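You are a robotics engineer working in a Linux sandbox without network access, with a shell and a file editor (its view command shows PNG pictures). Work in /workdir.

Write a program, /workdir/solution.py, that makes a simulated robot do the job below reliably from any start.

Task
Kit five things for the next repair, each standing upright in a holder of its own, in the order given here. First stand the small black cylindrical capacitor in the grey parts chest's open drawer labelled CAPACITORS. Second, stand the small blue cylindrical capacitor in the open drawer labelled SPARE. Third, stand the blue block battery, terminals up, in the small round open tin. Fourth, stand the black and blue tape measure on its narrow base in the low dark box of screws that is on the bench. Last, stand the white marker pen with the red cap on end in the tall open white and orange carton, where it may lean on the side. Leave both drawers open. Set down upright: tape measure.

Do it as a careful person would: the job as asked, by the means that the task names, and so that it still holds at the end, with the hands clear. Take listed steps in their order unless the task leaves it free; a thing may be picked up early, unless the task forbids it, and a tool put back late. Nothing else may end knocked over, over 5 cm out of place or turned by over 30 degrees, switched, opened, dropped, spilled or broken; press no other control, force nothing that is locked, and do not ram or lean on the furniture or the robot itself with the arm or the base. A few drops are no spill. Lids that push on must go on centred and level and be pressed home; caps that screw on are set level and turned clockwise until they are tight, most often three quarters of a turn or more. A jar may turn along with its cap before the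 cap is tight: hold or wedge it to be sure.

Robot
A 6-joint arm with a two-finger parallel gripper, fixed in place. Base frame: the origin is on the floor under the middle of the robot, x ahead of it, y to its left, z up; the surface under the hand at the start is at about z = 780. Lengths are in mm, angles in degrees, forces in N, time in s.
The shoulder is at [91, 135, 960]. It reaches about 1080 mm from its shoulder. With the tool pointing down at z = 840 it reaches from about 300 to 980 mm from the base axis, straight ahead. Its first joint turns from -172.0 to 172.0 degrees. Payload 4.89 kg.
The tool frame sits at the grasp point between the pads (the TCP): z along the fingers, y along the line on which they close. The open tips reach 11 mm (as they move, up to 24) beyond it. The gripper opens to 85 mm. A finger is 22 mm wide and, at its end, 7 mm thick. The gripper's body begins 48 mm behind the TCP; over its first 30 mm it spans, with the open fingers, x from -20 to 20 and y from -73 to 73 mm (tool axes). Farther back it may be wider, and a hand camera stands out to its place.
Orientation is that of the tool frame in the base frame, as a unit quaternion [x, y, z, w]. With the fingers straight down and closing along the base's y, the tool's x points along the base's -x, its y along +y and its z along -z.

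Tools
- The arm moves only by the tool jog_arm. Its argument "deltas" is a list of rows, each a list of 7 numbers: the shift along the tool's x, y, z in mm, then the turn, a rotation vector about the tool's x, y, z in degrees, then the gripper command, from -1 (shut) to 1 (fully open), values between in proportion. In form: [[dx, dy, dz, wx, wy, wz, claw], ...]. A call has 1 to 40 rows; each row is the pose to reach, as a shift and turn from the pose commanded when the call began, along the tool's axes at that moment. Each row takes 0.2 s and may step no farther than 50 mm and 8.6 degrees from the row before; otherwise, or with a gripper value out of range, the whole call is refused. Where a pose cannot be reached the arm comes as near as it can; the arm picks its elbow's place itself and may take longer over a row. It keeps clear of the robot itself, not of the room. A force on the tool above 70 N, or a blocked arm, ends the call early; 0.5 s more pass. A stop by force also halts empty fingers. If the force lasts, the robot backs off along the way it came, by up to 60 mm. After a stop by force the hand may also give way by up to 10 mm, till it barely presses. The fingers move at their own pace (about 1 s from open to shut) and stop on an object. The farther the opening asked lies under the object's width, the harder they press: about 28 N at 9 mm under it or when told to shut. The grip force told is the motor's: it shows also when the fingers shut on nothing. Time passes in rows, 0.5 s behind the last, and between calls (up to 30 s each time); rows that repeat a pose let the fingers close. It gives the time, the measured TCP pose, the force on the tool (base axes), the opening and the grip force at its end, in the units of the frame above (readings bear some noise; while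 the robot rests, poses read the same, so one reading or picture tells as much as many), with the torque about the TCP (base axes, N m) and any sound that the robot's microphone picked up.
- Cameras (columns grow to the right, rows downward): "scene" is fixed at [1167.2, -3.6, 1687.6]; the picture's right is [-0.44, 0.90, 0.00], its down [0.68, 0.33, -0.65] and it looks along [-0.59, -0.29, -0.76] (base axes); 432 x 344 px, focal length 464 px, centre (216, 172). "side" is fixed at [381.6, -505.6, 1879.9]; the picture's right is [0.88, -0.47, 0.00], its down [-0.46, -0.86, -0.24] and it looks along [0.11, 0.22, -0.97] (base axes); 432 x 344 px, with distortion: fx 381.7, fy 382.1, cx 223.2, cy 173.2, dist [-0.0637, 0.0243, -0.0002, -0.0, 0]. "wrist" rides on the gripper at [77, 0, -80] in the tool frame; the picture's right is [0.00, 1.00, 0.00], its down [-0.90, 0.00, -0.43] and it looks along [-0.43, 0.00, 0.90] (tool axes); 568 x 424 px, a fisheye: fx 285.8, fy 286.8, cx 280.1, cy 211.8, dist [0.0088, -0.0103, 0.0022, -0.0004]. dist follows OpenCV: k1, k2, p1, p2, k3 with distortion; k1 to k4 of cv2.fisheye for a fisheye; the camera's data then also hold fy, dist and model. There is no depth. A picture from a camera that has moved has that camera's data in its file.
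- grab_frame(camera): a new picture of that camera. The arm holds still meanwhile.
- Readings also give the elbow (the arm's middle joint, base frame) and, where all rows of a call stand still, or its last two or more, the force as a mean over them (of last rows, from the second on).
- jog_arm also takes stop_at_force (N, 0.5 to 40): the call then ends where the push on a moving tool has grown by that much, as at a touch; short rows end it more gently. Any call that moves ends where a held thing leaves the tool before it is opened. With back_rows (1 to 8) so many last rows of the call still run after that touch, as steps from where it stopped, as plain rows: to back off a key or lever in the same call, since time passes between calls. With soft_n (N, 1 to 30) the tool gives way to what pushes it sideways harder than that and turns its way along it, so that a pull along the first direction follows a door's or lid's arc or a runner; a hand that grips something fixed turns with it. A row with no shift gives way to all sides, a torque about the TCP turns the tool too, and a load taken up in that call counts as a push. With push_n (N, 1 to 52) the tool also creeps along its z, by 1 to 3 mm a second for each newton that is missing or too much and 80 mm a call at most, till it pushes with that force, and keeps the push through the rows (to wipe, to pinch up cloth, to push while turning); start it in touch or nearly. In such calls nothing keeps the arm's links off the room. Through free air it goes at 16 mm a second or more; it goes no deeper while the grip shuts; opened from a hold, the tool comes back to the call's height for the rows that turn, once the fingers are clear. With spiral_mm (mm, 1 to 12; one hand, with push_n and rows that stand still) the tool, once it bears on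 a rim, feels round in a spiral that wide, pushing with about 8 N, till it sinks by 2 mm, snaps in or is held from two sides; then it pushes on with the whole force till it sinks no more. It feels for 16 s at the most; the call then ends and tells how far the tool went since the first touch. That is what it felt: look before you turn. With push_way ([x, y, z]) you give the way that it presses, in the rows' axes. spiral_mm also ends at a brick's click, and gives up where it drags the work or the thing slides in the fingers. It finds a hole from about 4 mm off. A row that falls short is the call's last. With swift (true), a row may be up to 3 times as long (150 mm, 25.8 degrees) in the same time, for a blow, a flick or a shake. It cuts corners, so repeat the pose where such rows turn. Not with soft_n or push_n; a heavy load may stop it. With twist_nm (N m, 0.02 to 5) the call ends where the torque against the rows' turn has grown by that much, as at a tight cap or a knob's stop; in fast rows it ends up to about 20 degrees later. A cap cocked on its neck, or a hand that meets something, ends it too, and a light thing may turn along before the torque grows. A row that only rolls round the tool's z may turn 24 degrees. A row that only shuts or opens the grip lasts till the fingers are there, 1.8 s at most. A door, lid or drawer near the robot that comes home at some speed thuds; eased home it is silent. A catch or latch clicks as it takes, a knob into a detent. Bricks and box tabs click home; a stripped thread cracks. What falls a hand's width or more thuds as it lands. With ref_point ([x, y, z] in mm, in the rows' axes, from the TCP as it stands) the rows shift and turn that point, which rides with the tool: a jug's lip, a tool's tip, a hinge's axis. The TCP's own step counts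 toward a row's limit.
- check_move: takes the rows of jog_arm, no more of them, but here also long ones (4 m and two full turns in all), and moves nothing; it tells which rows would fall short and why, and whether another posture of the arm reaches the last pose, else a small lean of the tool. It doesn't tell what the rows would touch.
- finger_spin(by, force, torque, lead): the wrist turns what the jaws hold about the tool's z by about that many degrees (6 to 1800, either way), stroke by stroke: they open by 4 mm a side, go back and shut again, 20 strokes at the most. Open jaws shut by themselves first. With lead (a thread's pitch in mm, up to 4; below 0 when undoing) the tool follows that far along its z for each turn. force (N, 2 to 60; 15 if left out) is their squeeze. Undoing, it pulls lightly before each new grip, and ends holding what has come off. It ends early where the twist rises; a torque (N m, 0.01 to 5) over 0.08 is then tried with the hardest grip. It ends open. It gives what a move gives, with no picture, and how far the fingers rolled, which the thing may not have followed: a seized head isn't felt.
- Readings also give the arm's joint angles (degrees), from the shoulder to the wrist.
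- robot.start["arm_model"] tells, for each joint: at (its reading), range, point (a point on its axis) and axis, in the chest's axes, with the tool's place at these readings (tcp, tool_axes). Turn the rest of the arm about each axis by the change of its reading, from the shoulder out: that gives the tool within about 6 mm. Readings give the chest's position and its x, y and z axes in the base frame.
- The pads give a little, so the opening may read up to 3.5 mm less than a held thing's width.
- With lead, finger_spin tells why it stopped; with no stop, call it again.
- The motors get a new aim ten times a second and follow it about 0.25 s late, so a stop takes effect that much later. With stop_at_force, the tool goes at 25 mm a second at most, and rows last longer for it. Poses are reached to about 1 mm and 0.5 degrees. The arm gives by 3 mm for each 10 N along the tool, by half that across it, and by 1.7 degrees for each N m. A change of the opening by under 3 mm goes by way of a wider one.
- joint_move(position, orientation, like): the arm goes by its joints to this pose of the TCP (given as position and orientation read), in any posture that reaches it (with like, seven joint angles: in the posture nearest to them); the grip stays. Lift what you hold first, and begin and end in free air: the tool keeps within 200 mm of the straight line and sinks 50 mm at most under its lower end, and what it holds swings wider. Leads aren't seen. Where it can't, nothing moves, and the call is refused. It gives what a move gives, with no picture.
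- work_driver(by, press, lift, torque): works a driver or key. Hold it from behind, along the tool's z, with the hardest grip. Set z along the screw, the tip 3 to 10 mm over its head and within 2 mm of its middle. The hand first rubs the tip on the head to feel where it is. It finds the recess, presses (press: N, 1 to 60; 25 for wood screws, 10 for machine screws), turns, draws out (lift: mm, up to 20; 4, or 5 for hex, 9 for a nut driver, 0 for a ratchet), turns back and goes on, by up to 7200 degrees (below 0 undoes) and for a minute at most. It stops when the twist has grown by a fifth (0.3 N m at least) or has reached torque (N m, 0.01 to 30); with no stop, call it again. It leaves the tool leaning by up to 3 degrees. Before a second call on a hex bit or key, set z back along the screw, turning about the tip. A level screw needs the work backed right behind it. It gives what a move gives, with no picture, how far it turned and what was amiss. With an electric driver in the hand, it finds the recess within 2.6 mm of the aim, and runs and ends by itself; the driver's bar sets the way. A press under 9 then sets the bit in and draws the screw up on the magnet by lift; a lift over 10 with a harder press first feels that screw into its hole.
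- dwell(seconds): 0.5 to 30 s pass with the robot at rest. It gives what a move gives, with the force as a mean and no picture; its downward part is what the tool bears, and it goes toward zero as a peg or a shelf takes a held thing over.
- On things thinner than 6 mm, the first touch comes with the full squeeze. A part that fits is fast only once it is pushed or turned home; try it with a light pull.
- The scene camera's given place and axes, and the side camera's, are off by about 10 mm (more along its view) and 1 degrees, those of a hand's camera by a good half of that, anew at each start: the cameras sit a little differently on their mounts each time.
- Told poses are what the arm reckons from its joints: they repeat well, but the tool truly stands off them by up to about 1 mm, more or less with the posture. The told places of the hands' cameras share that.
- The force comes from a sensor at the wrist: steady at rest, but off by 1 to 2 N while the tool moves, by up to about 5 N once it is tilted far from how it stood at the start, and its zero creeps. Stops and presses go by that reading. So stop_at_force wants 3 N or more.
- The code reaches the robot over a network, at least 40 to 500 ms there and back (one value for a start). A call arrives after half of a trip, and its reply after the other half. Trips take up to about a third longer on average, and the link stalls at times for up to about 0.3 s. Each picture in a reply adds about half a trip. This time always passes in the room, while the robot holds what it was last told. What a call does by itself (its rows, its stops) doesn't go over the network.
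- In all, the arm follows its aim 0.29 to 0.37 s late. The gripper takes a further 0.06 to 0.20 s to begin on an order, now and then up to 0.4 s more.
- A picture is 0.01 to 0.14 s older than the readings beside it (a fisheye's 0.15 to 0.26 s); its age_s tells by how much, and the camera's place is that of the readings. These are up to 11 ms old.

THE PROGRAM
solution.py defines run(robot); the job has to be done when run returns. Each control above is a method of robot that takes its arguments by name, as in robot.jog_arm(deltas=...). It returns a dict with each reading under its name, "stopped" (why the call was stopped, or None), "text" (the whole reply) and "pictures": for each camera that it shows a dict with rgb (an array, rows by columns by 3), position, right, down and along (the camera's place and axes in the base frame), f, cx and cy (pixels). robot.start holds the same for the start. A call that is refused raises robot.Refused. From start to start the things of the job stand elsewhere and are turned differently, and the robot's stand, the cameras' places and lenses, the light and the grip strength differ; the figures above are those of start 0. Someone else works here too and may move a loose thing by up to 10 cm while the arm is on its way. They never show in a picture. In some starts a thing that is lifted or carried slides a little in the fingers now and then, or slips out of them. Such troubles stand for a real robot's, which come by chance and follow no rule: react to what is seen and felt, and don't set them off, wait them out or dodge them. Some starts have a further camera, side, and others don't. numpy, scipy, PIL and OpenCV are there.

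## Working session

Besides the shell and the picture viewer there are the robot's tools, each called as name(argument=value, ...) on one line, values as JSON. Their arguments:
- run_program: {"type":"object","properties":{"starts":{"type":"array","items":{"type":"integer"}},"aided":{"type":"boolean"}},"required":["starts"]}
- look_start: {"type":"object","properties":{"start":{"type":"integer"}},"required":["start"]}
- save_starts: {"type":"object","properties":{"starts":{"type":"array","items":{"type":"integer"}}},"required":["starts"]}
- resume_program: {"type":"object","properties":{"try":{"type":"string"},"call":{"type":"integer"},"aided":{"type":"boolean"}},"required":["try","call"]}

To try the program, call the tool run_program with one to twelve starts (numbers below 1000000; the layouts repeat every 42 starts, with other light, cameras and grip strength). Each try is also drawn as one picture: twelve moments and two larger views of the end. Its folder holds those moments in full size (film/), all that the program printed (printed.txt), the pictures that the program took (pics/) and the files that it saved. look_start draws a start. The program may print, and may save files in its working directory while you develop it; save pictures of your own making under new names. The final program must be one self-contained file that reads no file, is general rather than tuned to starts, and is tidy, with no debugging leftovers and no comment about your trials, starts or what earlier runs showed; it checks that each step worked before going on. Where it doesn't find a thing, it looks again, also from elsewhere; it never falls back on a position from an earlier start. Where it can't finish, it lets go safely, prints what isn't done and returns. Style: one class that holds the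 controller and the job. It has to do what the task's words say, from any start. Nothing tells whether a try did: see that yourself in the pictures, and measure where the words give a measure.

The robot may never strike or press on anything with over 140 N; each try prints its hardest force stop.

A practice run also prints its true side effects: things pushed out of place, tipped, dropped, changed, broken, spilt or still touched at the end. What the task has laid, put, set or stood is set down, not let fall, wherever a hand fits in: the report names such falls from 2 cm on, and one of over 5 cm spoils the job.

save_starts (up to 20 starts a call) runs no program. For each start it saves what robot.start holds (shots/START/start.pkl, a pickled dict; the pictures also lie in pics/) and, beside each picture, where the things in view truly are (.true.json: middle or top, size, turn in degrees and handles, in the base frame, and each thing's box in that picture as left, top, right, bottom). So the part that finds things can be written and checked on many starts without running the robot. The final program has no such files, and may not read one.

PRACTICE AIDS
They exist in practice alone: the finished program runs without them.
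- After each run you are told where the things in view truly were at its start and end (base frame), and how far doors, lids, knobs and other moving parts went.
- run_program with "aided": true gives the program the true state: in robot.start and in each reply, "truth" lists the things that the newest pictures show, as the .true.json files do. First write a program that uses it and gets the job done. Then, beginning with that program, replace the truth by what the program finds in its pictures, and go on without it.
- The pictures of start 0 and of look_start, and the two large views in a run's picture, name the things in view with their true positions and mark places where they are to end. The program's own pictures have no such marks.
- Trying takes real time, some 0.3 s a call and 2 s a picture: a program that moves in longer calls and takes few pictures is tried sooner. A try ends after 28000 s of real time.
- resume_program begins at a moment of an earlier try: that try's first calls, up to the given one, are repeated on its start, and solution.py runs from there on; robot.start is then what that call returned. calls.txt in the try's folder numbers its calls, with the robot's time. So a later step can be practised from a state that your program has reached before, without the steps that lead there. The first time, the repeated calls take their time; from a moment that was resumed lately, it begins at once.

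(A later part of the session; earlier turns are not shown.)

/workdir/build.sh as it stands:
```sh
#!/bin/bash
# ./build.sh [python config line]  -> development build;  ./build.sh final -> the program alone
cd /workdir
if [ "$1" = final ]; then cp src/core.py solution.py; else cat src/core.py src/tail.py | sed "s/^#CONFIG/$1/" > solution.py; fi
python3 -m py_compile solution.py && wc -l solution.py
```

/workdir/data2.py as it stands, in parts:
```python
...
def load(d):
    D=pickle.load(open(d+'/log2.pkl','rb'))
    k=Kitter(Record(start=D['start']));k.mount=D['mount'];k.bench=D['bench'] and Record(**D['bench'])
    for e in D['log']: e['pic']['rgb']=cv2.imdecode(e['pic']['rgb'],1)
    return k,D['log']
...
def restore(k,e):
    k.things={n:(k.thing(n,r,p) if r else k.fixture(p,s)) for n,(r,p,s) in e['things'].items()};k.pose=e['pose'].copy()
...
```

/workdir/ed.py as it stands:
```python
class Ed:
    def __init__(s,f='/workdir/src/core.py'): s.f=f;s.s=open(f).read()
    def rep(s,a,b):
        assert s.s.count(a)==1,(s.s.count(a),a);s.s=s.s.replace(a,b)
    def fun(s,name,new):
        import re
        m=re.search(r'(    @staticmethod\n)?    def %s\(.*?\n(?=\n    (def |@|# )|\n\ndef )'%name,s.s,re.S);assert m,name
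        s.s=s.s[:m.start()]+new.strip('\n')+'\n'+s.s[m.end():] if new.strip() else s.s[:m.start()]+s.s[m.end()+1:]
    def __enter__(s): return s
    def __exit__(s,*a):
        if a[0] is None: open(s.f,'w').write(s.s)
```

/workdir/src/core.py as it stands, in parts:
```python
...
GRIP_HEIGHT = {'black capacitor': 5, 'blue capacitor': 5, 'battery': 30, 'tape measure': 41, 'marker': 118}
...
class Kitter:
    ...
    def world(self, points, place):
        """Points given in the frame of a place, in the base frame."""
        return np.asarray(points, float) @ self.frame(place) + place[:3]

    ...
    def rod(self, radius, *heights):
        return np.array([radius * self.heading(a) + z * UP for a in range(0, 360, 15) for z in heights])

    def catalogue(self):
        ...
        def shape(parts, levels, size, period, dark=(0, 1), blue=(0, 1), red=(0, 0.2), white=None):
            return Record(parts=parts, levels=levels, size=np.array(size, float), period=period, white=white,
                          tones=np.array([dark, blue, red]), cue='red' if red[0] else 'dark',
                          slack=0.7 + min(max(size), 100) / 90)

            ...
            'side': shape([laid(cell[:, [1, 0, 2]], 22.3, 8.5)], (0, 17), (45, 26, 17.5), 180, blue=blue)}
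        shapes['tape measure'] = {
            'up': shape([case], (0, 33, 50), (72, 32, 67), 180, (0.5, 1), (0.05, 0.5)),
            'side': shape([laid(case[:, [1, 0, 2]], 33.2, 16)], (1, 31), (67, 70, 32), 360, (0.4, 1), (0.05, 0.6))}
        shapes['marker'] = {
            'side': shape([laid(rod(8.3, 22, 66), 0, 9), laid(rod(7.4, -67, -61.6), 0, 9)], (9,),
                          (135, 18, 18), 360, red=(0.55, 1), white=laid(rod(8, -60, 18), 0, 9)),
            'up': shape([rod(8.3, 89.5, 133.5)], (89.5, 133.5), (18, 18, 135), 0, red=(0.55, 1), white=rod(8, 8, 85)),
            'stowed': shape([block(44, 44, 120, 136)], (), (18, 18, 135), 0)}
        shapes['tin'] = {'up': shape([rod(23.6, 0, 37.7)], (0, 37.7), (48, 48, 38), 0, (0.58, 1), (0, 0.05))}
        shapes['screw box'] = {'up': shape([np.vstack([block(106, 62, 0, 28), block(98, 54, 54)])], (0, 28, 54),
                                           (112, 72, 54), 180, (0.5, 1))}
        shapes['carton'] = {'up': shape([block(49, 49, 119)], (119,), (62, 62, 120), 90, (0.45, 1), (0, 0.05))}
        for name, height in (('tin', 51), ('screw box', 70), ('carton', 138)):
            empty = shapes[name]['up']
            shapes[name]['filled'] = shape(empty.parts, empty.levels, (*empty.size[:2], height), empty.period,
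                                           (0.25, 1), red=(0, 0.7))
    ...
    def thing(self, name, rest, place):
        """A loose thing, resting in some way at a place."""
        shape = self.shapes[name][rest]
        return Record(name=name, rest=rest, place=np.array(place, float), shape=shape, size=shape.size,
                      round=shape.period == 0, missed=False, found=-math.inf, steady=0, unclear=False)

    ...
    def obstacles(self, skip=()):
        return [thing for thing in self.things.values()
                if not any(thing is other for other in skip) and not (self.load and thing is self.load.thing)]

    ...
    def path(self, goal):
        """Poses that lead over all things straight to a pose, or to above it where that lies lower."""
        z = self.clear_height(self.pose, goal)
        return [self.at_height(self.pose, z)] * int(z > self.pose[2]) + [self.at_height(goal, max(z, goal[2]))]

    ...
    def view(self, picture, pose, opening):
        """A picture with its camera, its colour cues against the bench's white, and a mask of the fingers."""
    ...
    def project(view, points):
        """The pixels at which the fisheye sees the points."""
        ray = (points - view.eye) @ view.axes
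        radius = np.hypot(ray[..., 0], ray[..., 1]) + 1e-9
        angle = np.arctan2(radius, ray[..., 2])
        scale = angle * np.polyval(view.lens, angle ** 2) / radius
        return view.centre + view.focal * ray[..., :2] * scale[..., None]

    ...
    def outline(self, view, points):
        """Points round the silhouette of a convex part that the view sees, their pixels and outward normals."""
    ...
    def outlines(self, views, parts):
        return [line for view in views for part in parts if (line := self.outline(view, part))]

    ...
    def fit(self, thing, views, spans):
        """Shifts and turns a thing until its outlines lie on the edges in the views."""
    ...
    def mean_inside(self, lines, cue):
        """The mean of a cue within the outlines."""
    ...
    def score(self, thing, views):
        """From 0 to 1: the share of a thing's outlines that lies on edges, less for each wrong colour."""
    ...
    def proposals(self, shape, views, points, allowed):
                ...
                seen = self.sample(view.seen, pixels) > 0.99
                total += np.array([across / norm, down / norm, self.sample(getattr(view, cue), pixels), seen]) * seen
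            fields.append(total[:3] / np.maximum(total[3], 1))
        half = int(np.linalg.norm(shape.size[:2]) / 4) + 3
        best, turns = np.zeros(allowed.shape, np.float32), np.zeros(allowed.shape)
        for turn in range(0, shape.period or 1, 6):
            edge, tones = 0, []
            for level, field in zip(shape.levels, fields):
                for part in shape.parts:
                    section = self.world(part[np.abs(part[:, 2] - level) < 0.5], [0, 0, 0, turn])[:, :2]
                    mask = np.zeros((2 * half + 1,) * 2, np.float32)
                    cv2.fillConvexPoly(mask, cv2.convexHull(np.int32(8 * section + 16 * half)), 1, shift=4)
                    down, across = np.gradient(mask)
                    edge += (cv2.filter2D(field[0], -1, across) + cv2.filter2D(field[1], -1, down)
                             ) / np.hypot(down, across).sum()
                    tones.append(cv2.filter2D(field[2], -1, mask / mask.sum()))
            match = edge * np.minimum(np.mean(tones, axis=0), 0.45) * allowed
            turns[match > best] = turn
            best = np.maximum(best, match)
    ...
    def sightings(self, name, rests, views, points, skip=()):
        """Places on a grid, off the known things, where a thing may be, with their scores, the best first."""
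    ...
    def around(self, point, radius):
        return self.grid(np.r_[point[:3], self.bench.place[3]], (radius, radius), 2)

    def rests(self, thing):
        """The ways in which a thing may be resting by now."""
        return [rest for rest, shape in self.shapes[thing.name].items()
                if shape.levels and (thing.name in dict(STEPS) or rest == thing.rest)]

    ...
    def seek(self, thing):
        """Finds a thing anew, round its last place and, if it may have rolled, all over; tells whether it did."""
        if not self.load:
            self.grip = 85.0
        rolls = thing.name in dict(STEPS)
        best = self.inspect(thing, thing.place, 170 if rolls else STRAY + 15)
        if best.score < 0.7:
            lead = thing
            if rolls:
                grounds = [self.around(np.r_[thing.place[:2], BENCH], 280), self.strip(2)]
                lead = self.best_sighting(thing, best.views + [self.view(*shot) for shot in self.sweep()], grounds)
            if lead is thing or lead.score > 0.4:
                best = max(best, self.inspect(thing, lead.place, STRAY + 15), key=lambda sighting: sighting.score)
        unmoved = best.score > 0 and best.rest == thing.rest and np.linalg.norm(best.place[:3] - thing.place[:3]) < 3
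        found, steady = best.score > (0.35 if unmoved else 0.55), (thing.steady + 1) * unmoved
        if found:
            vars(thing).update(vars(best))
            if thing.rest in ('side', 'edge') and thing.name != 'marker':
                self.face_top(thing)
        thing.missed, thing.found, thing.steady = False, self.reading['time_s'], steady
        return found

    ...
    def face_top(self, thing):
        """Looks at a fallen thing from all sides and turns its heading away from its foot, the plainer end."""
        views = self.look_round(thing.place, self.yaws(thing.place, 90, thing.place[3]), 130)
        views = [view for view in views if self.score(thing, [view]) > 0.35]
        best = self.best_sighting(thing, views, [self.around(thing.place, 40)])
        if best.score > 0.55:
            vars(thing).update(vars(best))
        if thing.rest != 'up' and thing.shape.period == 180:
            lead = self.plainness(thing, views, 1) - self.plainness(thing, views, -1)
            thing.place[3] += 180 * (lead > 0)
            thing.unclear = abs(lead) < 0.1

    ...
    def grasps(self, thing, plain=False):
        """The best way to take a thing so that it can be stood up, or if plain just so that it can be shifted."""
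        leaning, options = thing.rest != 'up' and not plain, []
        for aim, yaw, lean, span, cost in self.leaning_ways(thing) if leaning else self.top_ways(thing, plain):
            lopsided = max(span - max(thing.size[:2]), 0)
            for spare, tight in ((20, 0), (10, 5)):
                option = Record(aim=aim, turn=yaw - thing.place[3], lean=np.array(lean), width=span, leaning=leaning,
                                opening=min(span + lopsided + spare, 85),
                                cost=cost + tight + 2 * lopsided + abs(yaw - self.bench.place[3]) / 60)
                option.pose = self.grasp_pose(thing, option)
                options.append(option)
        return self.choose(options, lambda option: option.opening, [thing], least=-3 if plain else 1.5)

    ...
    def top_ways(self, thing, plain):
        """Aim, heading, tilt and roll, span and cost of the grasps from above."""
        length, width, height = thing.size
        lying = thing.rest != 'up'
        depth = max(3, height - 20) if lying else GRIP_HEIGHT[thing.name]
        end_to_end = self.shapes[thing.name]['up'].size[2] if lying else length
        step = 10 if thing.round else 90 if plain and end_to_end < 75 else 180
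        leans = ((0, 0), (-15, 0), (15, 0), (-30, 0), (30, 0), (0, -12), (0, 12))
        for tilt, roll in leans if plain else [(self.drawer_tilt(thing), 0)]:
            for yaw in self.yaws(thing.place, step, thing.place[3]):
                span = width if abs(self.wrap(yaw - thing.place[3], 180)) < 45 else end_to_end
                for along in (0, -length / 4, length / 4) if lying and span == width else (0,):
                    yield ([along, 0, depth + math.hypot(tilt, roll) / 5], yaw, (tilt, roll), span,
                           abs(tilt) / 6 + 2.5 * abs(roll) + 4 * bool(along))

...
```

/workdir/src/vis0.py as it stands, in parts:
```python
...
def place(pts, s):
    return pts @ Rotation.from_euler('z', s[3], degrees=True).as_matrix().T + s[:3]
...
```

```bash
cd /workdir && ls runs/033_start170 && grep -v '^$' runs/033_start170/printed.txt | cut -c1-200 | sed -n '/LOWER marker \[763/,$p' | head -70; cat src/tail.py | head -150
```

```text
calls.txt
film
film.png
log2.pkl
pics
printed.txt
solution.py
LOWER marker [763.7 -52.1 923.9 -30.    0.    0. ]
    t150.1 move move [763.7 -51.9 954.3 -30.   -0.    0.1] off [-0.1  0.1 -0.2] F [0.0, -0.1, 0.1] w 18.1  
    t151.6 lower creep [763.5 -51.8 937.8 -30.   -0.1   0.1] off [-0.1  0.1 -0. ] F [-0.3, 0.1, 0.3] w 18.1  
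    t155.6 lower creep [763.4 -51.9 921.8 -30.   -0.2   0.1] off [-0.1 -0.1  5.9] F [0.0, 0.2, 0.6] w 18.1 stopped in row 17: the force on the tool changed b 
    t157.2 lower set_grip [763.4 -51.9 921.8 -30.   -0.2   0.1] off [0. 0. 0.] F [-0.2, 0.5, 0.8] w 31.5  
    t159.1 lower creep [763.3 -51.8 952.1 -30.   -0.1   0.1] off [-0.1  0.1  0.2] F [0.1, 0.0, -0.4] w 31.5  
    t161.2 move move [763.3 -52.1 996.7 -30.   -0.2   0.1] off [ 0.  -0.3 -0.1] F [-0.4, 0.3, -0.3] w 31.5  
AFTER [('marker', [759.0, -53.0, 847.0], 90), ('carton', [677.0, -152.0, 839.0], 0)]
PICK marker up [764.4 -52.5 922.4 -40.    0.    0. ] 38.0 gap 44.1
    t163.3 move move [764.1 -52.3 958.  -39.9   0.1  -0.2] off [-0.3  0.1 -0. ] F [-0.1, -0.1, 0.2] w 38.4  
  PIC 28 pick
  WATCH carton 0.56 marker 0.74
  SEE marker 1 up [760. -53. -44.] 1.00 | side [762. -59. -29.] 0.37 | side [767. -53. 310.] 0.37
  BEST marker up [760. -53. -44.] 1.00 old 0.00
  CONFIRM marker True 1.00 by [-4.8 -0.2  0. ] ERR [0.7 0.3] 0.0 tilt 90
    t165.5 move move [759.8 -53.  958.  -39.9  -0.1   0.1] off [ 0.2 -0.2 -0.1] F [0.0, 0.4, -0.1] w 38.4  
    t166.8 pick creep [759.9 -53.1 972.4 -39.9  -0.2   0.2] off [ 0.1 -0.2 -0.1] F [0.0, 0.3, 0.0] w 38.4  
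    t168.0 move move [760.  -53.2 972.2 -39.9  -0.2   0.2] off [ 0.  -0.1 -0.1] F [-0.1, 0.1, -0.1] w 38.4  
  PIC 29 pick
  WATCH carton 0.55 marker 1.00
  SEE marker 1 up [759. -53. -44.] 1.00 | side [765. -52. 312.] 0.39 | side [760. -59. -27.] 0.37
  BEST marker up [759. -53. -44.] 1.00 old 0.00
  CONFIRM marker True 1.00 by [ 0.  -0.4  0. ] ERR [ 0.7 -0.1] 0.0 tilt 90
    t170.1 move move [759.4 -52.7 972.3 -39.9   0.1  -0.2] off [-0.3  0.3  0.1] F [-0.7, 0.5, 0.1] w 38.4  
    t172.8 pick creep [759.3 -52.7 922.2 -39.9   0.2  -0.2] off [-0.   0.  -0.3] F [-0.3, 0.2, 0.3] w 38.4  
    t174.7 pick set_grip [759.3 -52.7 922.1 -39.9   0.2  -0.3] off [-0.   0.  -0.1] F [0.0, -0.1, 0.6] w 18.1  
    t176.6 move move [759.3 -52.7 947.3 -39.9   0.2  -0.3] off [-0.1  0.1  0.2] F [-0.8, -0.1, -0.1] w 18.1  
    t180.9 move move [ 680.8 -147.2 1074.4  -26.3   -0.1    0.1] off [0.2 0.3 0.3] F [0.2, 0.3, 0.0] w 18.1  
    t182.2 move move [ 680.9 -147.1 1074.6  -26.3   -0.1    0.2] off [0.1 0.2 0.1] F [0.4, 0.5, -0.1] w 18.1  
  PIC 30 expect
  WATCH screw_b 0.98 carton 0.39
  SEE carton 1 up [ 677. -152.  -27.] 0.96 | up [ 694. -160.  -24.] 0.43 | up [ 667. -169.  -31.] 0.32
  BEST carton up [ 677. -152.  -27.] 0.96 old 0.75
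  CONFIRM carton True 0.95 by [-4.  -4.8 -0.7] ERR [-0.4 -0.3] -0.8 tilt 0
    t183.8 move move [ 677.1 -152.3 1074.8  -26.9   -0.    -0.1] off [0.4 0.1 0.2] F [-0.1, -0.2, -0.2] w 18.1  
    t186.8 put_in creep [ 677.2 -152.3 1019.5  -26.9   -0.    -0.2] off [ 0.1 -0.  -0.1] F [0.1, 0.0, 0.3] w 18.1  
    t188.1 move move [ 677.2 -152.3 1019.5  -26.9   -0.    -0.2] off [ 0.1 -0.   0.1] F [-0.2, 0.1, 0.4] w 18.1  
  PIC 31 expect
  WATCH tin 1.00 screw_b 0.95 carton 0.95
  SEE carton 1 up [ 676. -151.  -24.] 0.95 | up [ 680. -155.   -5.] 0.65 | up [ 672. -161.  -30.] 0.43
  BEST carton up [ 676. -151.  -24.] 0.95 old 0.70
  CONFIRM carton True 0.95 by [0.8 0.2 1.6] ERR [ 0.4 -0.1] 0.8 tilt 0
LOWER marker [ 676.6 -152.3  924.6  -26.8    0.     0. ]
    t189.7 move move [ 676.3 -152.4 1019.5  -26.9   -0.    -0.1] off [-0.3 -0.1 -0.1] F [0.0, 0.3, -0.1] w 18.1  
    t193.8 lower creep [ 676.3 -152.6  938.5  -26.9   -0.    -0.2] off [-0.  -0.1 -0.1] F [0.0, 0.1, -0.2] w 18.1  
    t197.4 lower creep [ 676.6 -152.5  924.9  -26.9   -0.1   -0.2] off [0.3 0.1 8.3] F [-0.3, 0.3, 0.3] w 18.1 stopped in row 15: the force on the tool changed b 
    t198.7 move move [ 676.5 -152.7  929.   -26.9   -0.1   -0.2] off [-0.1 -0.2  0.1] F [0.0, -0.1, -0.7] w 18.1  
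    t200.4 lower set_grip [ 676.6 -152.7  929.   -26.9   -0.1    0. ] off [ 0. -0.  0.] F [-0.2, -0.1, 0.2] w 21.6  
    t202.2 lower creep [ 676.6 -152.7  959.3  -26.9   -0.1    0.1] off [ 0.1 -0.   0.3] F [-0.1, 0.2, 0.0] w 21.6  
    t204.3 move move [ 676.4 -152.6 1003.9  -26.8   -0.1    0.2] off [-0.3  0.  -0.1] F [0.5, 0.3, -0.2] w 21.6  
AFTER [('marker', [675.0, -153.0, 850.0], 90), ('carton', [677.0, -152.0, 839.0], 0)]
    t208.5 look_round peer [ 657.  -197.6  953.    66.2    5.5    0.1] off [-0.1  0.3 -0.4] F [-0.5, 0.3, -0.1] w 85.3  
  PIC 32 look_round
  WATCH carton 0.91
    t212.8 look_round peer [ 633.8 -128.   953.3  -28.7    5.6    0. ] off [ 0.3 -0.1 -0. ] F [-0.4, -0.4, 0.1] w 85.3  
  PIC 33 look_round
  WATCH screw_b 0.98 carton 0.90
    t217.1 look_round peer [ 705.1 -110.7  953.4 -123.8    5.6    0.1] off [-0.2 -0.1  0. ] F [-0.2, -0.1, 0.2] w 85.3  
  PIC 34 look_round
  WATCH carton 0.81
  SEE carton 3 filled [ 676. -152.  -26.] 0.88 | filled [ 806. -109.  -45.] 0.65 | filled [ 708. -260.  -36.] 0.50
  BEST carton filled [ 676. -152.  -26.] 0.88 old 0.72
SOUGHT carton filled [ 676.  -152.   780.   -25.9] 0.88 ERR [-1. -0.] 0.1 tilt 0 [677.0, -152.0, 839.0]
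  SHOWS red 0.322
  SHOWS red 0.317
  SHOWS red 0.330
TRUE {'name': 'marker pen', 'centre': [675.0, -153.0, 850.0], 'size': [135.0, 20.0, 18.0], 'yaw': -85.0, 'tilt': 90, 'foot_top_z': [783.0, 918.0]}
Done: marker in carton.
    t222.4 move move [ 557.2   60.8 1164.5   -0.3    0.1   -0. ] off [ 0.  -0.2  0. ] F [0.2, 0.2, 0.0] w 85.3  
cpu 27.216855276


# ---- development tail ----
import pickle, sys, time, traceback
np.set_printoptions(suppress=True, precision=1, linewidth=190)
DROP, ONLY, FUMBLE, ENDS, RIM, ROLL, STAND = {}, None, None, False, False, 0, False
#CONFIG


class Dev(Kitter):
    def __init__(self, robot):
        self.log, self.true, self.seen_true, self.carries = [], {}, {}, {}
        super().__init__(robot)
        self.note(robot.start)
        self.keep(robot.start['pictures']['wrist'], 'start')
        self.drop = dict(DROP)

    def note(self, r):
        if 'truth' not in r: return
        names = {'block battery': 'battery', 'small tin': 'tin', 'tape measure': 'tape measure', 'box of wood screws': 'screw box', 'marker pen': 'marker', 'light bulb box': 'carton', 'capacitors drawer': 'CAPACITORS', 'spare drawer': 'SPARE'}
        self.raw = r['truth']
        caps = [x for x in r['truth'] if x['name'] == 'capacitor']
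        if len(caps) == 2: self.true['black capacitor'], self.true['blue capacitor'] = caps
        elif caps:
            k = [n for n in ('black capacitor', 'blue capacitor') if n in self.true]
            same = [n for n in k if self.true[n]['centre'] == caps[0]['centre']]
            if k and not same and getattr(self, 'current', '') in k: self.true[self.current] = caps[0]
        for x in r['truth']:
            if x.get('centre', [0, 0, 0])[2] < 1200 and x['name'] in names and ('top' if 'drawer' in x['name'] else 'centre') in x: self.true[names[x['name']]] = x

    def keep(self, p, tag):
        p = dict(p); p['rgb'] = cv2.imencode('.png', p['rgb'])[1]
        self.log.append(dict(tag=tag, pic=p, pose=self.pose.copy(), opening=self.reading['opening'], true=dict(self.true), t=self.reading['time_s'], cloud=self.load.cloud if self.load else None, current=getattr(self, 'current', ''),
                             things={k: (getattr(t, 'rest', None), t.place.copy(), t.size) for k, t in self.things.items()}))

    def err(self, name):
        t, x = self.things.get(name), self.true.get(name)
        if t is None or x is None: return ''
        c = np.array(x.get('centre', x.get('top')))
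        per = t.shape.period if t.shape else 90
        return 'ERR %s %.1f tilt %s' % (t.place[:2] - c[:2], self.wrap(t.place[3] - x.get('yaw', 0), per) if per else 0, x.get('tilt'))

    def shoot(self):
        r = self.robot.grab_frame(camera='wrist')
        self.note(r)
        tag = '/'.join(f.name for f in traceback.extract_stack()[-4:-1] if f.name not in ('look', '<listcomp>'))
        self.keep(r['pictures']['wrist'], tag)
        print('  PIC', len(self.log) - 1, tag)
        return r['pictures']['wrist'], self.pose.copy(), self.reading['opening']

    def send(self, poses, **kw):
        try:
            return super().send(poses, **kw)
        finally:
            r = self.reading; self.note(r)
            print('    t%.1f' % r['time_s'], sys._getframe(2).f_code.co_name, sys._getframe(1).f_code.co_name, self.pose, 'off', (self.pose - poses[-1])[:3], 'F', r['ft_force'], 'w', r['opening'], (r['stopped'] or '')[:50], [l for l in r['text'].split('\n') if 'hear' in l] or '')

    def sightings(self, name, rests, views, points, skip=()):
        f = super().sightings(name, rests, views, points, skip)
        u = []
        for t in f:
            if all(np.linalg.norm(t.place[:2] - o.place[:2]) > 5 or t.rest != o.rest for o in u): u.append(t)
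        print('  SEE', name, len(views), ' | '.join('%s %s %.2f' % (t.rest, t.place[[0, 1, 3]].round(), t.score) for t in u[:3]))
        return f

    def best_sighting(self, thing, views, grounds):
        b = super().best_sighting(thing, views, grounds)
        if b.score: print('  BEST', thing.name, b.rest, b.place[[0, 1, 3]].round(), '%.2f' % b.score, 'old %.2f' % self.score(b, self.first.views))
        return b

    def confirm(self, thing, views):
        old = thing.place.copy()
        ok = super().confirm(thing, views)
        print('  CONFIRM', thing.name, ok, '%.2f' % self.score(thing, views), 'by', (thing.place - old)[[0, 1, 3]], self.err(thing.name))
        return ok

    def shows(self, view, points, cue):
        s = super().shows(view, points, cue); print('  SHOWS', cue, '%.3f' % s); return s

    def word_length(self, views, drawer):
        s = super().word_length(views, drawer); print('  WORD', drawer, '%.2f' % s); return s

    def survey(self):
        try: super().survey()
        except Exception: traceback.print_exc(file=sys.stdout); raise
        print('BENCH', self.bench.place, self.bench.length, 'MOUNT', self.mount)
        for k, t in self.things.items(): print('THING', k, t.place, '%.2f' % getattr(t, 'score', 0), self.err(k))

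    def seek(self, thing):
        r = super().seek(thing)
        x = self.true.get(thing.name, {})
        print('SOUGHT', thing.name, thing.rest, thing.place, '%.2f' % getattr(thing, 'score', 0), 'NOT FOUND' if not r else self.err(thing.name), x.get('centre'))
        return r

    def pick(self, thing, grasp):
        print('PICK', thing.name, thing.rest, grasp.pose, grasp.opening, 'gap %.1f' % self.gap(self.hand(grasp.opening) @ self.axes(grasp.pose).T + grasp.pose[:3], [thing]))
        super().pick(thing, grasp)

    def grasps(self, thing, plain=False):
        if ROLL and (thing.name, 'roll') not in self.carries and sys._getframe(1).f_code.co_name == 'stow':
            if not plain: return None
            self.carries[thing.name, 'roll'] = 1
            self.top_ways = lambda t, p: [w for w in Kitter.top_ways(self, t, p) if abs(w[2][1]) == ROLL]
            try: return super().grasps(thing, plain)
            finally: del self.top_ways
        if ENDS and thing.rest != 'up' and thing.name != 'marker' and thing.name not in self.carries and sys._getframe(1).f_code.co_name == 'stow':
            if not plain: return None
            self.carries[thing.name] = 1
            self.top_ways = lambda t, p: [w for w in Kitter.top_ways(self, t, p) if w[3] != t.size[1]]
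            try: return super().grasps(thing, plain)
            finally: del self.top_ways
        return super().grasps(thing, plain)

    def put_in(self, holder):
        name = self.load.thing.name
        if STAND and name == 'marker' and 'stand' not in self.carries:
            self.carries['stand'] = 1
            thing = self.load.thing
            self.put_down(True)
            self.move(self.at_height(self.pose, self.pose[2] + 20))
            vars(thing).update(vars(self.thing(name, 'side', thing.place + [25, -20, 0, 0])))
            raise InterruptedError('practice: stood on the bench')
        if RIM and name == 'marker' and 'rim' not in self.carries:
            self.carries['rim'] = 1
            self.load.foot = self.load.foot + 28 * np.array([-0.707, 0, 0.707])
        self.practice(None, name) if self.drop.get(name) else super().put_in(holder)

    def plainness(self, thing, views, end):
        s = super().plainness(thing, views, end); print('  END', thing.name, thing.rest, end, '%.2f' % s); return s

    def look(self):
        v = super().look()
        seen = [(t.name, self.score(t, [v]), t.missed) for t in self.obstacles() if t.shape and self.in_sight(t, v)]
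        print('  WATCH', ' '.join('%s %.2f%s' % (n[:7].replace(' ', '_'), s, '!' * int(m)) for n, s, m in seen))
        return v

    def practice(self, goal, name):
        height, tilt, roll = self.drop[name].pop(0)
        spots = self.strip(40).reshape(-1, 3)
        s = spots[np.argmax(np.minimum(self.room(spots), 100) - np.linalg.norm(spots[:, :2] - self.pose[:2], axis=1) / 20)]
        self.carry(np.r_[s[:2], self.pose[2:]])
        self.move(np.r_[s[:2], BENCH + height, self.pose[3], self.pose[4] + tilt, roll])
        print('PRACTICE DROP', name)
        load, self.load = self.load, None
        self.set_grip(85)
        self.move(np.r_[s[:2], BENCH + 200, self.pose[3], 0, 0])
        load.thing.place[:2] = s[:2]
        raise InterruptedError('practice drop')

    def move(self, *goals, pace=1.0):
```

```bash
cd /workdir && cat > /tmp/e1.py <<'EOF'
from ed import Ed
with Ed() as e:
    e.rep("""            'stowed': shape(""", """            'down': shape([rod(7.4, 128.6, 134), rod(8.3, 1, 45)], (1, 134), (18, 18, 135), 0, red=(0.55, 1),
                          white=rod(8, 49, 126)),
            'stowed': shape(""")
    e.rep("""                      round=shape.period == 0, missed=False, found=-math.inf, steady=0, unclear=False)""",
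          """                      round=shape.period == 0, lying=rest in ('side', 'edge'), missed=False, found=-math.inf,
                      steady=0, unclear=False)""")
    e.rep("""                for part in shape.parts:
                    section = self.world(part[np.abs(part[:, 2] - level) < 0.5], [0, 0, 0, turn])[:, :2]
""", """                for section in filter(len, (part[np.abs(part[:, 2] - level) < 0.5] for part in shape.parts)):
                    section = self.world(section, [0, 0, 0, turn])[:, :2]
""")
    e.rep("if thing.rest in ('side', 'edge') and thing.name != 'marker':", "if thing.lying and thing.name != 'marker':")
    e.rep("if thing.rest != 'up' and thing.shape.period == 180:", "if thing.lying and thing.shape.period == 180:")
    e.rep("leaning, options = thing.rest != 'up' and not plain, []", "leaning, options = thing.lying and not plain, []")
    e.rep("""        lying = thing.rest != 'up'
        depth = max(3, height - 20) if lying else GRIP_HEIGHT[thing.name]
        end_to_end = self.shapes[thing.name]['up'].size[2] if lying else length
""", """        depth = max(3, height - 20) if thing.lying else GRIP_HEIGHT[thing.name]
        end_to_end = self.shapes[thing.name]['up'].size[2] if thing.lying else length
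""")
    e.rep("if lying and span == width else", "if thing.lying and span == width else")
EOF
PYTHONPATH=/workdir python3 /tmp/e1.py && grep -n "rest\b" src/core.py | cut -c1-170
cat > /tmp/t1.py <<'EOF'
import sys; sys.path.insert(0,'/workdir')
from data2 import *
k,L=load('runs/033_start40')
restore(k,L[16])
k.first=Record(views=[view(k,e) for e in L[1:14]],things=[k.thing(t.name,t.rest,t.place) for t in k.obstacles() if t.shape])
m=k.things['marker']
for idx in ([16,17,18],[16],[17],[18],[19,20,21,22,23,24,25],[26,27,28]):
    vs=[view(k,L[i]) for i in idx]
    f=k.sightings('marker',k.rests(m),vs,k.around(m.place,170),[m])
    print(idx,[(t.rest,t.place[:2].round(1),round(float(t.score),2)) for t in f[:3]])
EOF
python3 /tmp/t1.py
```

```text
92:        """The shape of each thing in each way that it can rest.
142:    def thing(self, name, rest, place):
144:        shape = self.shapes[name][rest]
145:        return Record(name=name, rest=rest, place=np.array(place, float), shape=shape, size=shape.size,
146:                      round=shape.period == 0, lying=rest in ('side', 'edge'), missed=False, found=-math.inf,
208:        """The rows' poses for straight legs through the goals, each begun and ended gently, and a rest."""
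395:                same = self.thing(thing.name, thing.rest, thing.place)
622:        for rest in rests:
623:            for place in self.proposals(self.shapes[name][rest], views, points, vacant(points)):
624:                thing = self.thing(name, rest, place)
637:        return [rest for rest, shape in self.shapes[thing.name].items()
638:                if shape.levels and (thing.name in dict(STEPS) or rest == thing.rest)]
645:        same = self.thing(thing.name, thing.rest, thing.place)
723:        self.first = Record(views=front + back, things=[self.thing(thing.name, thing.rest, thing.place)
727:        """Finds the loose things, the surest first and the doubtful ones up close, and names those still missing."""
822:        unmoved = best.score > 0 and best.rest == thing.rest and np.linalg.norm(best.place[:3] - thing.place[:3]) < 3
872:            same = self.thing(thing.name, thing.rest, thing.place)
1009:    def lower(self, option, rest, ease, spare):
1021:        vars(load.thing).update(vars(self.thing(load.thing.name, rest, place)))
1045:            self.lower(option, 'up' if raised else self.load.thing.rest, 0, 14)
1108:            if best.score > 0.45 and best.rest == 'up':
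[16, 17, 18] [('down', array([562.8, -71.9]), 0.72), ('down', array([562.6, -72. ]), 0.72), ('down', array([562.5, -72. ]), 0.72)]
[16] [('down', array([560.8, -73.7]), 0.87), ('down', array([560.6, -73.9]), 0.87), ('down', array([562. , -71.7]), 0.85)]
[17] [('down', array([560. , -71.4]), 0.53), ('down', array([560. , -71.2]), 0.53), ('down', array([586. , -46.7]), 0.3)]
[18] [('down', array([562.9, -72.5]), 0.63), ('down', array([562.7, -73.2]), 0.63), ('down', array([562.9, -74.1]), 0.59)]
[19, 20, 21, 22, 23, 24, 25] [('down', array([563. , -73.5]), 0.82), ('down', array([563. , -73.1]), 0.82), ('down', array([563.2, -73.4]), 0.82)]
[26, 27, 28] [('down', array([562.9, -72.2]), 0.63), ('down', array([563.1, -72.4]), 0.63), ('down', array([ 552.6, -198.6]), 0.24)]
```

```bash
cd /workdir && cat > /tmp/t1.py <<'EOF'
import sys; sys.path.insert(0,'/workdir')
from data2 import *
k,L=load('runs/033_start40')
restore(k,L[16])
V={i:view(k,L[i]) for i in range(16,29)}
sh=k.shapes['marker']['down']
for r in (7.4,8,8.5):
  for z0,z1 in ((128.6,134),(129.1,134.5),(127,135),(129,135),(131,135)):
    sh.parts=[k.rod(r,z0,z1),k.rod(8.3,1,45)]
    out=[]
    for idx in ([16,17,18],[19,20,21,22,23,24,25],[26,27,28]):
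        t=k.thing('marker','down',[563,-71,780,0]);vs=[V[i] for i in idx]
        k.fit(t,vs,(4,1.5,.5));out.append((t.place[:2].round(1),round(float(k.score(t,vs)),2)))
    print(r,z0,z1,out)
sh.parts=[k.rod(7.4,129.1,134.5),k.rod(8.3,1,45)]
t=k.thing('marker','down',[563,-71,780,0]);k.fit(t,[V[i] for i in (16,17,18)],(4,1.5,.5))
ims=[]
for i in (16,17,18,26,27,28):
    im=cv2.resize(L[i]['pic']['rgb'][...,::-1],None,fx=3,fy=3,interpolation=cv2.INTER_CUBIC)
    for p in sh.parts+[sh.white]:
        l=k.outline(V[i],k.world(p,t.place))
        if l:
            for q in l.pixels: cv2.circle(im,(int(q[0]*3+1),int(q[1]*3+1)),1,(0,255,0),-1)
    c=(k.project(V[i],k.world([0,0,90],t.place))*3).astype(int)
    im=cv2.copyMakeBorder(im,300,300,300,300,0);ims.append(im[c[1]+50:c[1]+550,c[0]+100:c[0]+500])
    main=k.outlines([V[i]],[k.world(sh.parts[0],t.place)]);w=k.outlines([V[i]],[k.world(sh.white,t.place)])
    print(i,k.score(t,[V[i]]),[round(float(k.mean_inside(main,c)),2) for c in ('dark','blue','red')] if main else None,k.mean_inside(w,'ink'))
cv2.imwrite('v/a.png',np.vstack([np.hstack(ims[:3]),np.hstack(ims[3:])]))
EOF
python3 /tmp/t1.py
```

```text
7.4 128.6 134 [(array([562.4, -72. ]), 0.72), (array([563., -73.]), 0.82), (array([563. , -72.4]), 0.62)]
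7.4 129.1 134.5 [(array([562.6, -72. ]), 0.72), (array([563., -73.]), 0.82), (array([563. , -72.4]), 0.62)]
7.4 127 135 [(array([562.6, -72. ]), 0.72), (array([563., -73.]), 0.82), (array([562.9, -72.2]), 0.63)]
7.4 129 135 [(array([562.6, -71.9]), 0.72), (array([563., -73.]), 0.82), (array([563. , -72.2]), 0.62)]
7.4 131 135 [(array([563. , -71.6]), 0.67), (array([563., -73.]), 0.82), (array([563. , -72.4]), 0.58)]
8 128.6 134 [(array([562.9, -72.1]), 0.72), (array([563., -73.]), 0.82), (array([563. , -72.4]), 0.62)]
8 129.1 134.5 [(array([563. , -71.6]), 0.72), (array([563., -73.]), 0.82), (array([563. , -72.4]), 0.62)]
8 127 135 [(array([563. , -72.4]), 0.72), (array([563., -73.]), 0.82), (array([563. , -72.4]), 0.62)]
8 129 135 [(array([563., -72.]), 0.72), (array([563., -73.]), 0.82), (array([562.6, -72.2]), 0.63)]
8 131 135 [(array([563., -72.]), 0.69), (array([563., -73.]), 0.82), (array([563., -72.]), 0.6)]
8.5 128.6 134 [(array([563.4, -71.6]), 0.72), (array([563., -73.]), 0.82), (array([563., -72.]), 0.63)]
8.5 129.1 134.5 [(array([563.4, -71.6]), 0.72), (array([563., -73.]), 0.82), (array([563., -72.]), 0.63)]
8.5 127 135 [(array([563.4, -72.4]), 0.71), (array([563., -73.]), 0.82), (array([563., -72.]), 0.63)]
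8.5 129 135 [(array([563.4, -71.6]), 0.72), (array([563., -73.]), 0.82), (array([562.6, -72. ]), 0.63)]
8.5 131 135 [(array([563.4, -72. ]), 0.69), (array([563., -73.]), 0.82), (array([563., -72.]), 0.61)]
16 0.842971682548523 [0.02, 0.0, 0.79] 0.30342937
17 0.5328651070594788 [0.01, 0.0, 0.77] 0.34118742
18 0.6419089453268185 [0.05, 0.0, 0.79] 0.47757575
26 0.0 None 0.36464033
27 0.5244484543800354 [0.01, 0.0, 0.77] 0.37703207
28 0.0 None 0.275175
```

View /workdir/v/a.png

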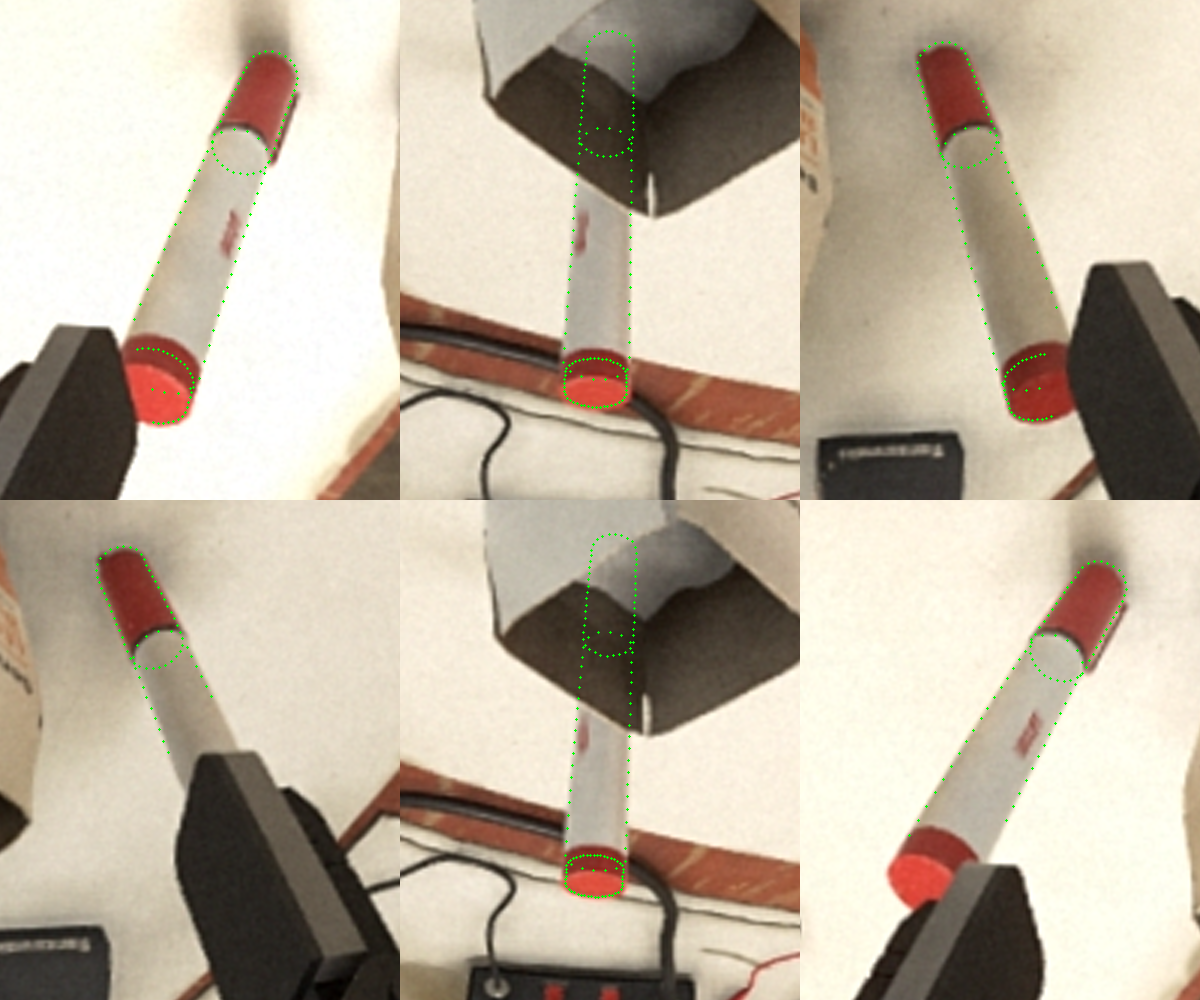

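```bash
cd /workdir && cat > /tmp/t1.py <<'EOF'
import sys; sys.path.insert(0,'/workdir')
from data2 import *
k,L=load('runs/033_start40')
restore(k,L[16])
V={i:view(k,L[i]) for i in range(16,29)}
sh=k.shapes['marker']['down']
for r in (7.6,8):
  for z0,z1 in ((126,134.3),(124.5,134.3),(123,134.3)):
   for c in (45,40,35):
    sh.parts=[k.rod(r,z0,z1),k.rod(8.3,1,c)]
    out=[]
    for idx in ([16,17,18],[19,20,21,22,23,24,25],[26,27,28]):
        t=k.thing('marker','down',[563,-71,780,0]);vs=[V[i] for i in idx]
        k.fit(t,vs,(4,1.5,.5));out.append((t.place[:2].round(1),round(float(k.score(t,vs)),2)))
    print(r,z0,z1,c,out)
EOF
python3 /tmp/t1.py
```

```text
7.6 126 134.3 45 [(array([562.9, -72.2]), 0.72), (array([563., -73.]), 0.82), (array([563. , -72.4]), 0.62)]
7.6 126 134.3 40 [(array([562.9, -72.2]), 0.73), (array([563., -73.]), 0.86), (array([563. , -72.4]), 0.64)]
7.6 126 134.3 35 [(array([562.9, -72.2]), 0.75), (array([563., -73.]), 0.9), (array([563. , -72.4]), 0.67)]
7.6 124.5 134.3 45 [(array([563.4, -72. ]), 0.72), (array([563.4, -73. ]), 0.82), (array([563.4, -72.8]), 0.64)]
7.6 124.5 134.3 40 [(array([563.4, -72. ]), 0.73), (array([563., -73.]), 0.86), (array([563.5, -72.8]), 0.66)]
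7.6 124.5 134.3 35 [(array([563.4, -72. ]), 0.74), (array([563., -73.]), 0.9), (array([563.4, -72.8]), 0.69)]
7.6 123 134.3 45 [(array([563., -72.]), 0.72), (array([563., -73.]), 0.82), (array([563.4, -72.2]), 0.64)]
7.6 123 134.3 40 [(array([563., -72.]), 0.73), (array([563., -73.]), 0.86), (array([563.2, -72.6]), 0.66)]
7.6 123 134.3 35 [(array([563., -72.]), 0.75), (array([563., -73.]), 0.9), (array([563.4, -72.2]), 0.69)]
8 126 134.3 45 [(array([563. , -72.4]), 0.72), (array([563., -73.]), 0.82), (array([563. , -72.4]), 0.62)]
8 126 134.3 40 [(array([563. , -72.4]), 0.73), (array([563., -73.]), 0.86), (array([563. , -72.4]), 0.64)]
8 126 134.3 35 [(array([563. , -72.4]), 0.74), (array([563., -73.]), 0.9), (array([563. , -72.4]), 0.67)]
8 124.5 134.3 45 [(array([563.6, -72. ]), 0.72), (array([563., -73.]), 0.82), (array([563.4, -72.4]), 0.64)]
8 124.5 134.3 40 [(array([563.6, -72. ]), 0.73), (array([563., -73.]), 0.86), (array([563.4, -72.4]), 0.66)]
8 124.5 134.3 35 [(array([563.6, -72. ]), 0.74), (array([563., -73.]), 0.9), (array([563.5, -72.4]), 0.69)]
8 123 134.3 45 [(array([563.4, -72. ]), 0.72), (array([563., -73.]), 0.82), (array([563.2, -72.6]), 0.64)]
8 123 134.3 40 [(array([563.4, -72. ]), 0.73), (array([563., -73.]), 0.86), (array([563. , -72.4]), 0.66)]
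8 123 134.3 35 [(array([563.4, -72. ]), 0.74), (array([563., -73.]), 0.9), (array([563. , -72.1]), 0.67)]
```

```bash
cd /workdir && cat > /tmp/e1.py <<'EOF'
from ed import Ed
with Ed() as e:
    e.rep("""shape([rod(7.4, 128.6, 134), rod(8.3, 1, 45)], (1, 134), (18, 18, 135), 0, red=(0.55, 1),
                          white=rod(8, 49, 126)),""", """shape([rod(8, 125, 134), rod(8.3, 1, 36)], (1, 134), (18, 18, 135), 0, red=(0.55, 1),
                          white=rod(8, 49, 122)),""")
EOF
PYTHONPATH=/workdir python3 /tmp/e1.py && sed -n '150,200p' src/tail.py && ./build.sh "FUMBLE, ONLY = (0.96, 1.0), ['marker']"
```

```text
    def move(self, *goals, pace=1.0):
        if not (FUMBLE and sys._getframe(1).f_code.co_name == 'carry' and sys._getframe(2).f_code.co_name == 'put_in') or self.load.thing.name in self.carries:
            return super().move(*goals, pace=pace)
        load = self.load; self.carries[load.thing.name] = 1
        poses = self.eased(goals, pace)
        share = np.random.default_rng(int(self.home[0] * 10 + self.reading['time_s'] * 10)).uniform(*FUMBLE)
        n = max(int(share * (len(poses) - 2)), 2)
        poses = (poses + poses[-1:] * 3)[:n + 3]
        if len(poses) > 40: self.send(poses[:-30]); poses = poses[-30:]
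        rows = self.rows(poses)
        for row in rows[-3:]: row[-1] = min((load.width + 12) / 42.5 - 1, 1)
        self.reading = self.robot.jog_arm(deltas=rows); self.pose = poses[-1].copy(); self.pose = self.measured()
        self.grip, self.load = load.width + 12, None
        load.thing.place[:2] = (self.pose[:3] + self.axes(self.pose) @ load.cloud.mean(0))[:2]
        raise InterruptedError('the %s FUMBLED at %.2f, %s, %.0f from goal' % (load.thing.name, share, self.pose[:3].round(), np.linalg.norm(self.pose[:2] - goals[-1][:2])))

    def lower(self, option, rest, ease, spare):
        name = self.load.thing.name
        print('LOWER', name, option.pose)
        super().lower(option, rest, ease, spare)
        if self.true:
            r = self.robot.grab_frame(camera='wrist'); self.note(r)
            print('AFTER', [(n[:7], self.true[n].get('centre', self.true[n].get('top')), self.true[n].get('tilt')) for n in (name, dict(STEPS)[name]) if n in self.true])

    def stow(self, thing, holder):
        self.current = thing.name
        if ONLY and thing.name not in ONLY: return
        try: super().stow(thing, holder)
        except Exception as trouble:
            if not (FUMBLE and isinstance(trouble, RuntimeError)): traceback.print_exc(file=sys.stdout); raise
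            print('Stopped (going on):', trouble, self.true.get(thing.name)); self.withdraw()
        print('TRUE', self.true.get(thing.name, ''))


def run(robot):
    job = Dev(robot)
    try:
        job.run()
    except Exception:
        traceback.print_exc(file=sys.stdout)
    finally:
        pickle.dump(dict(log=job.log, mount=job.mount, bench=job.bench and vars(job.bench), start={k: v for k, v in robot.start.items() if k != 'pictures'}), open('log2.pkl', 'wb'))
        print('cpu', time.process_time())
        print('\n' * 2600 + '.')
1388 solution.py
```

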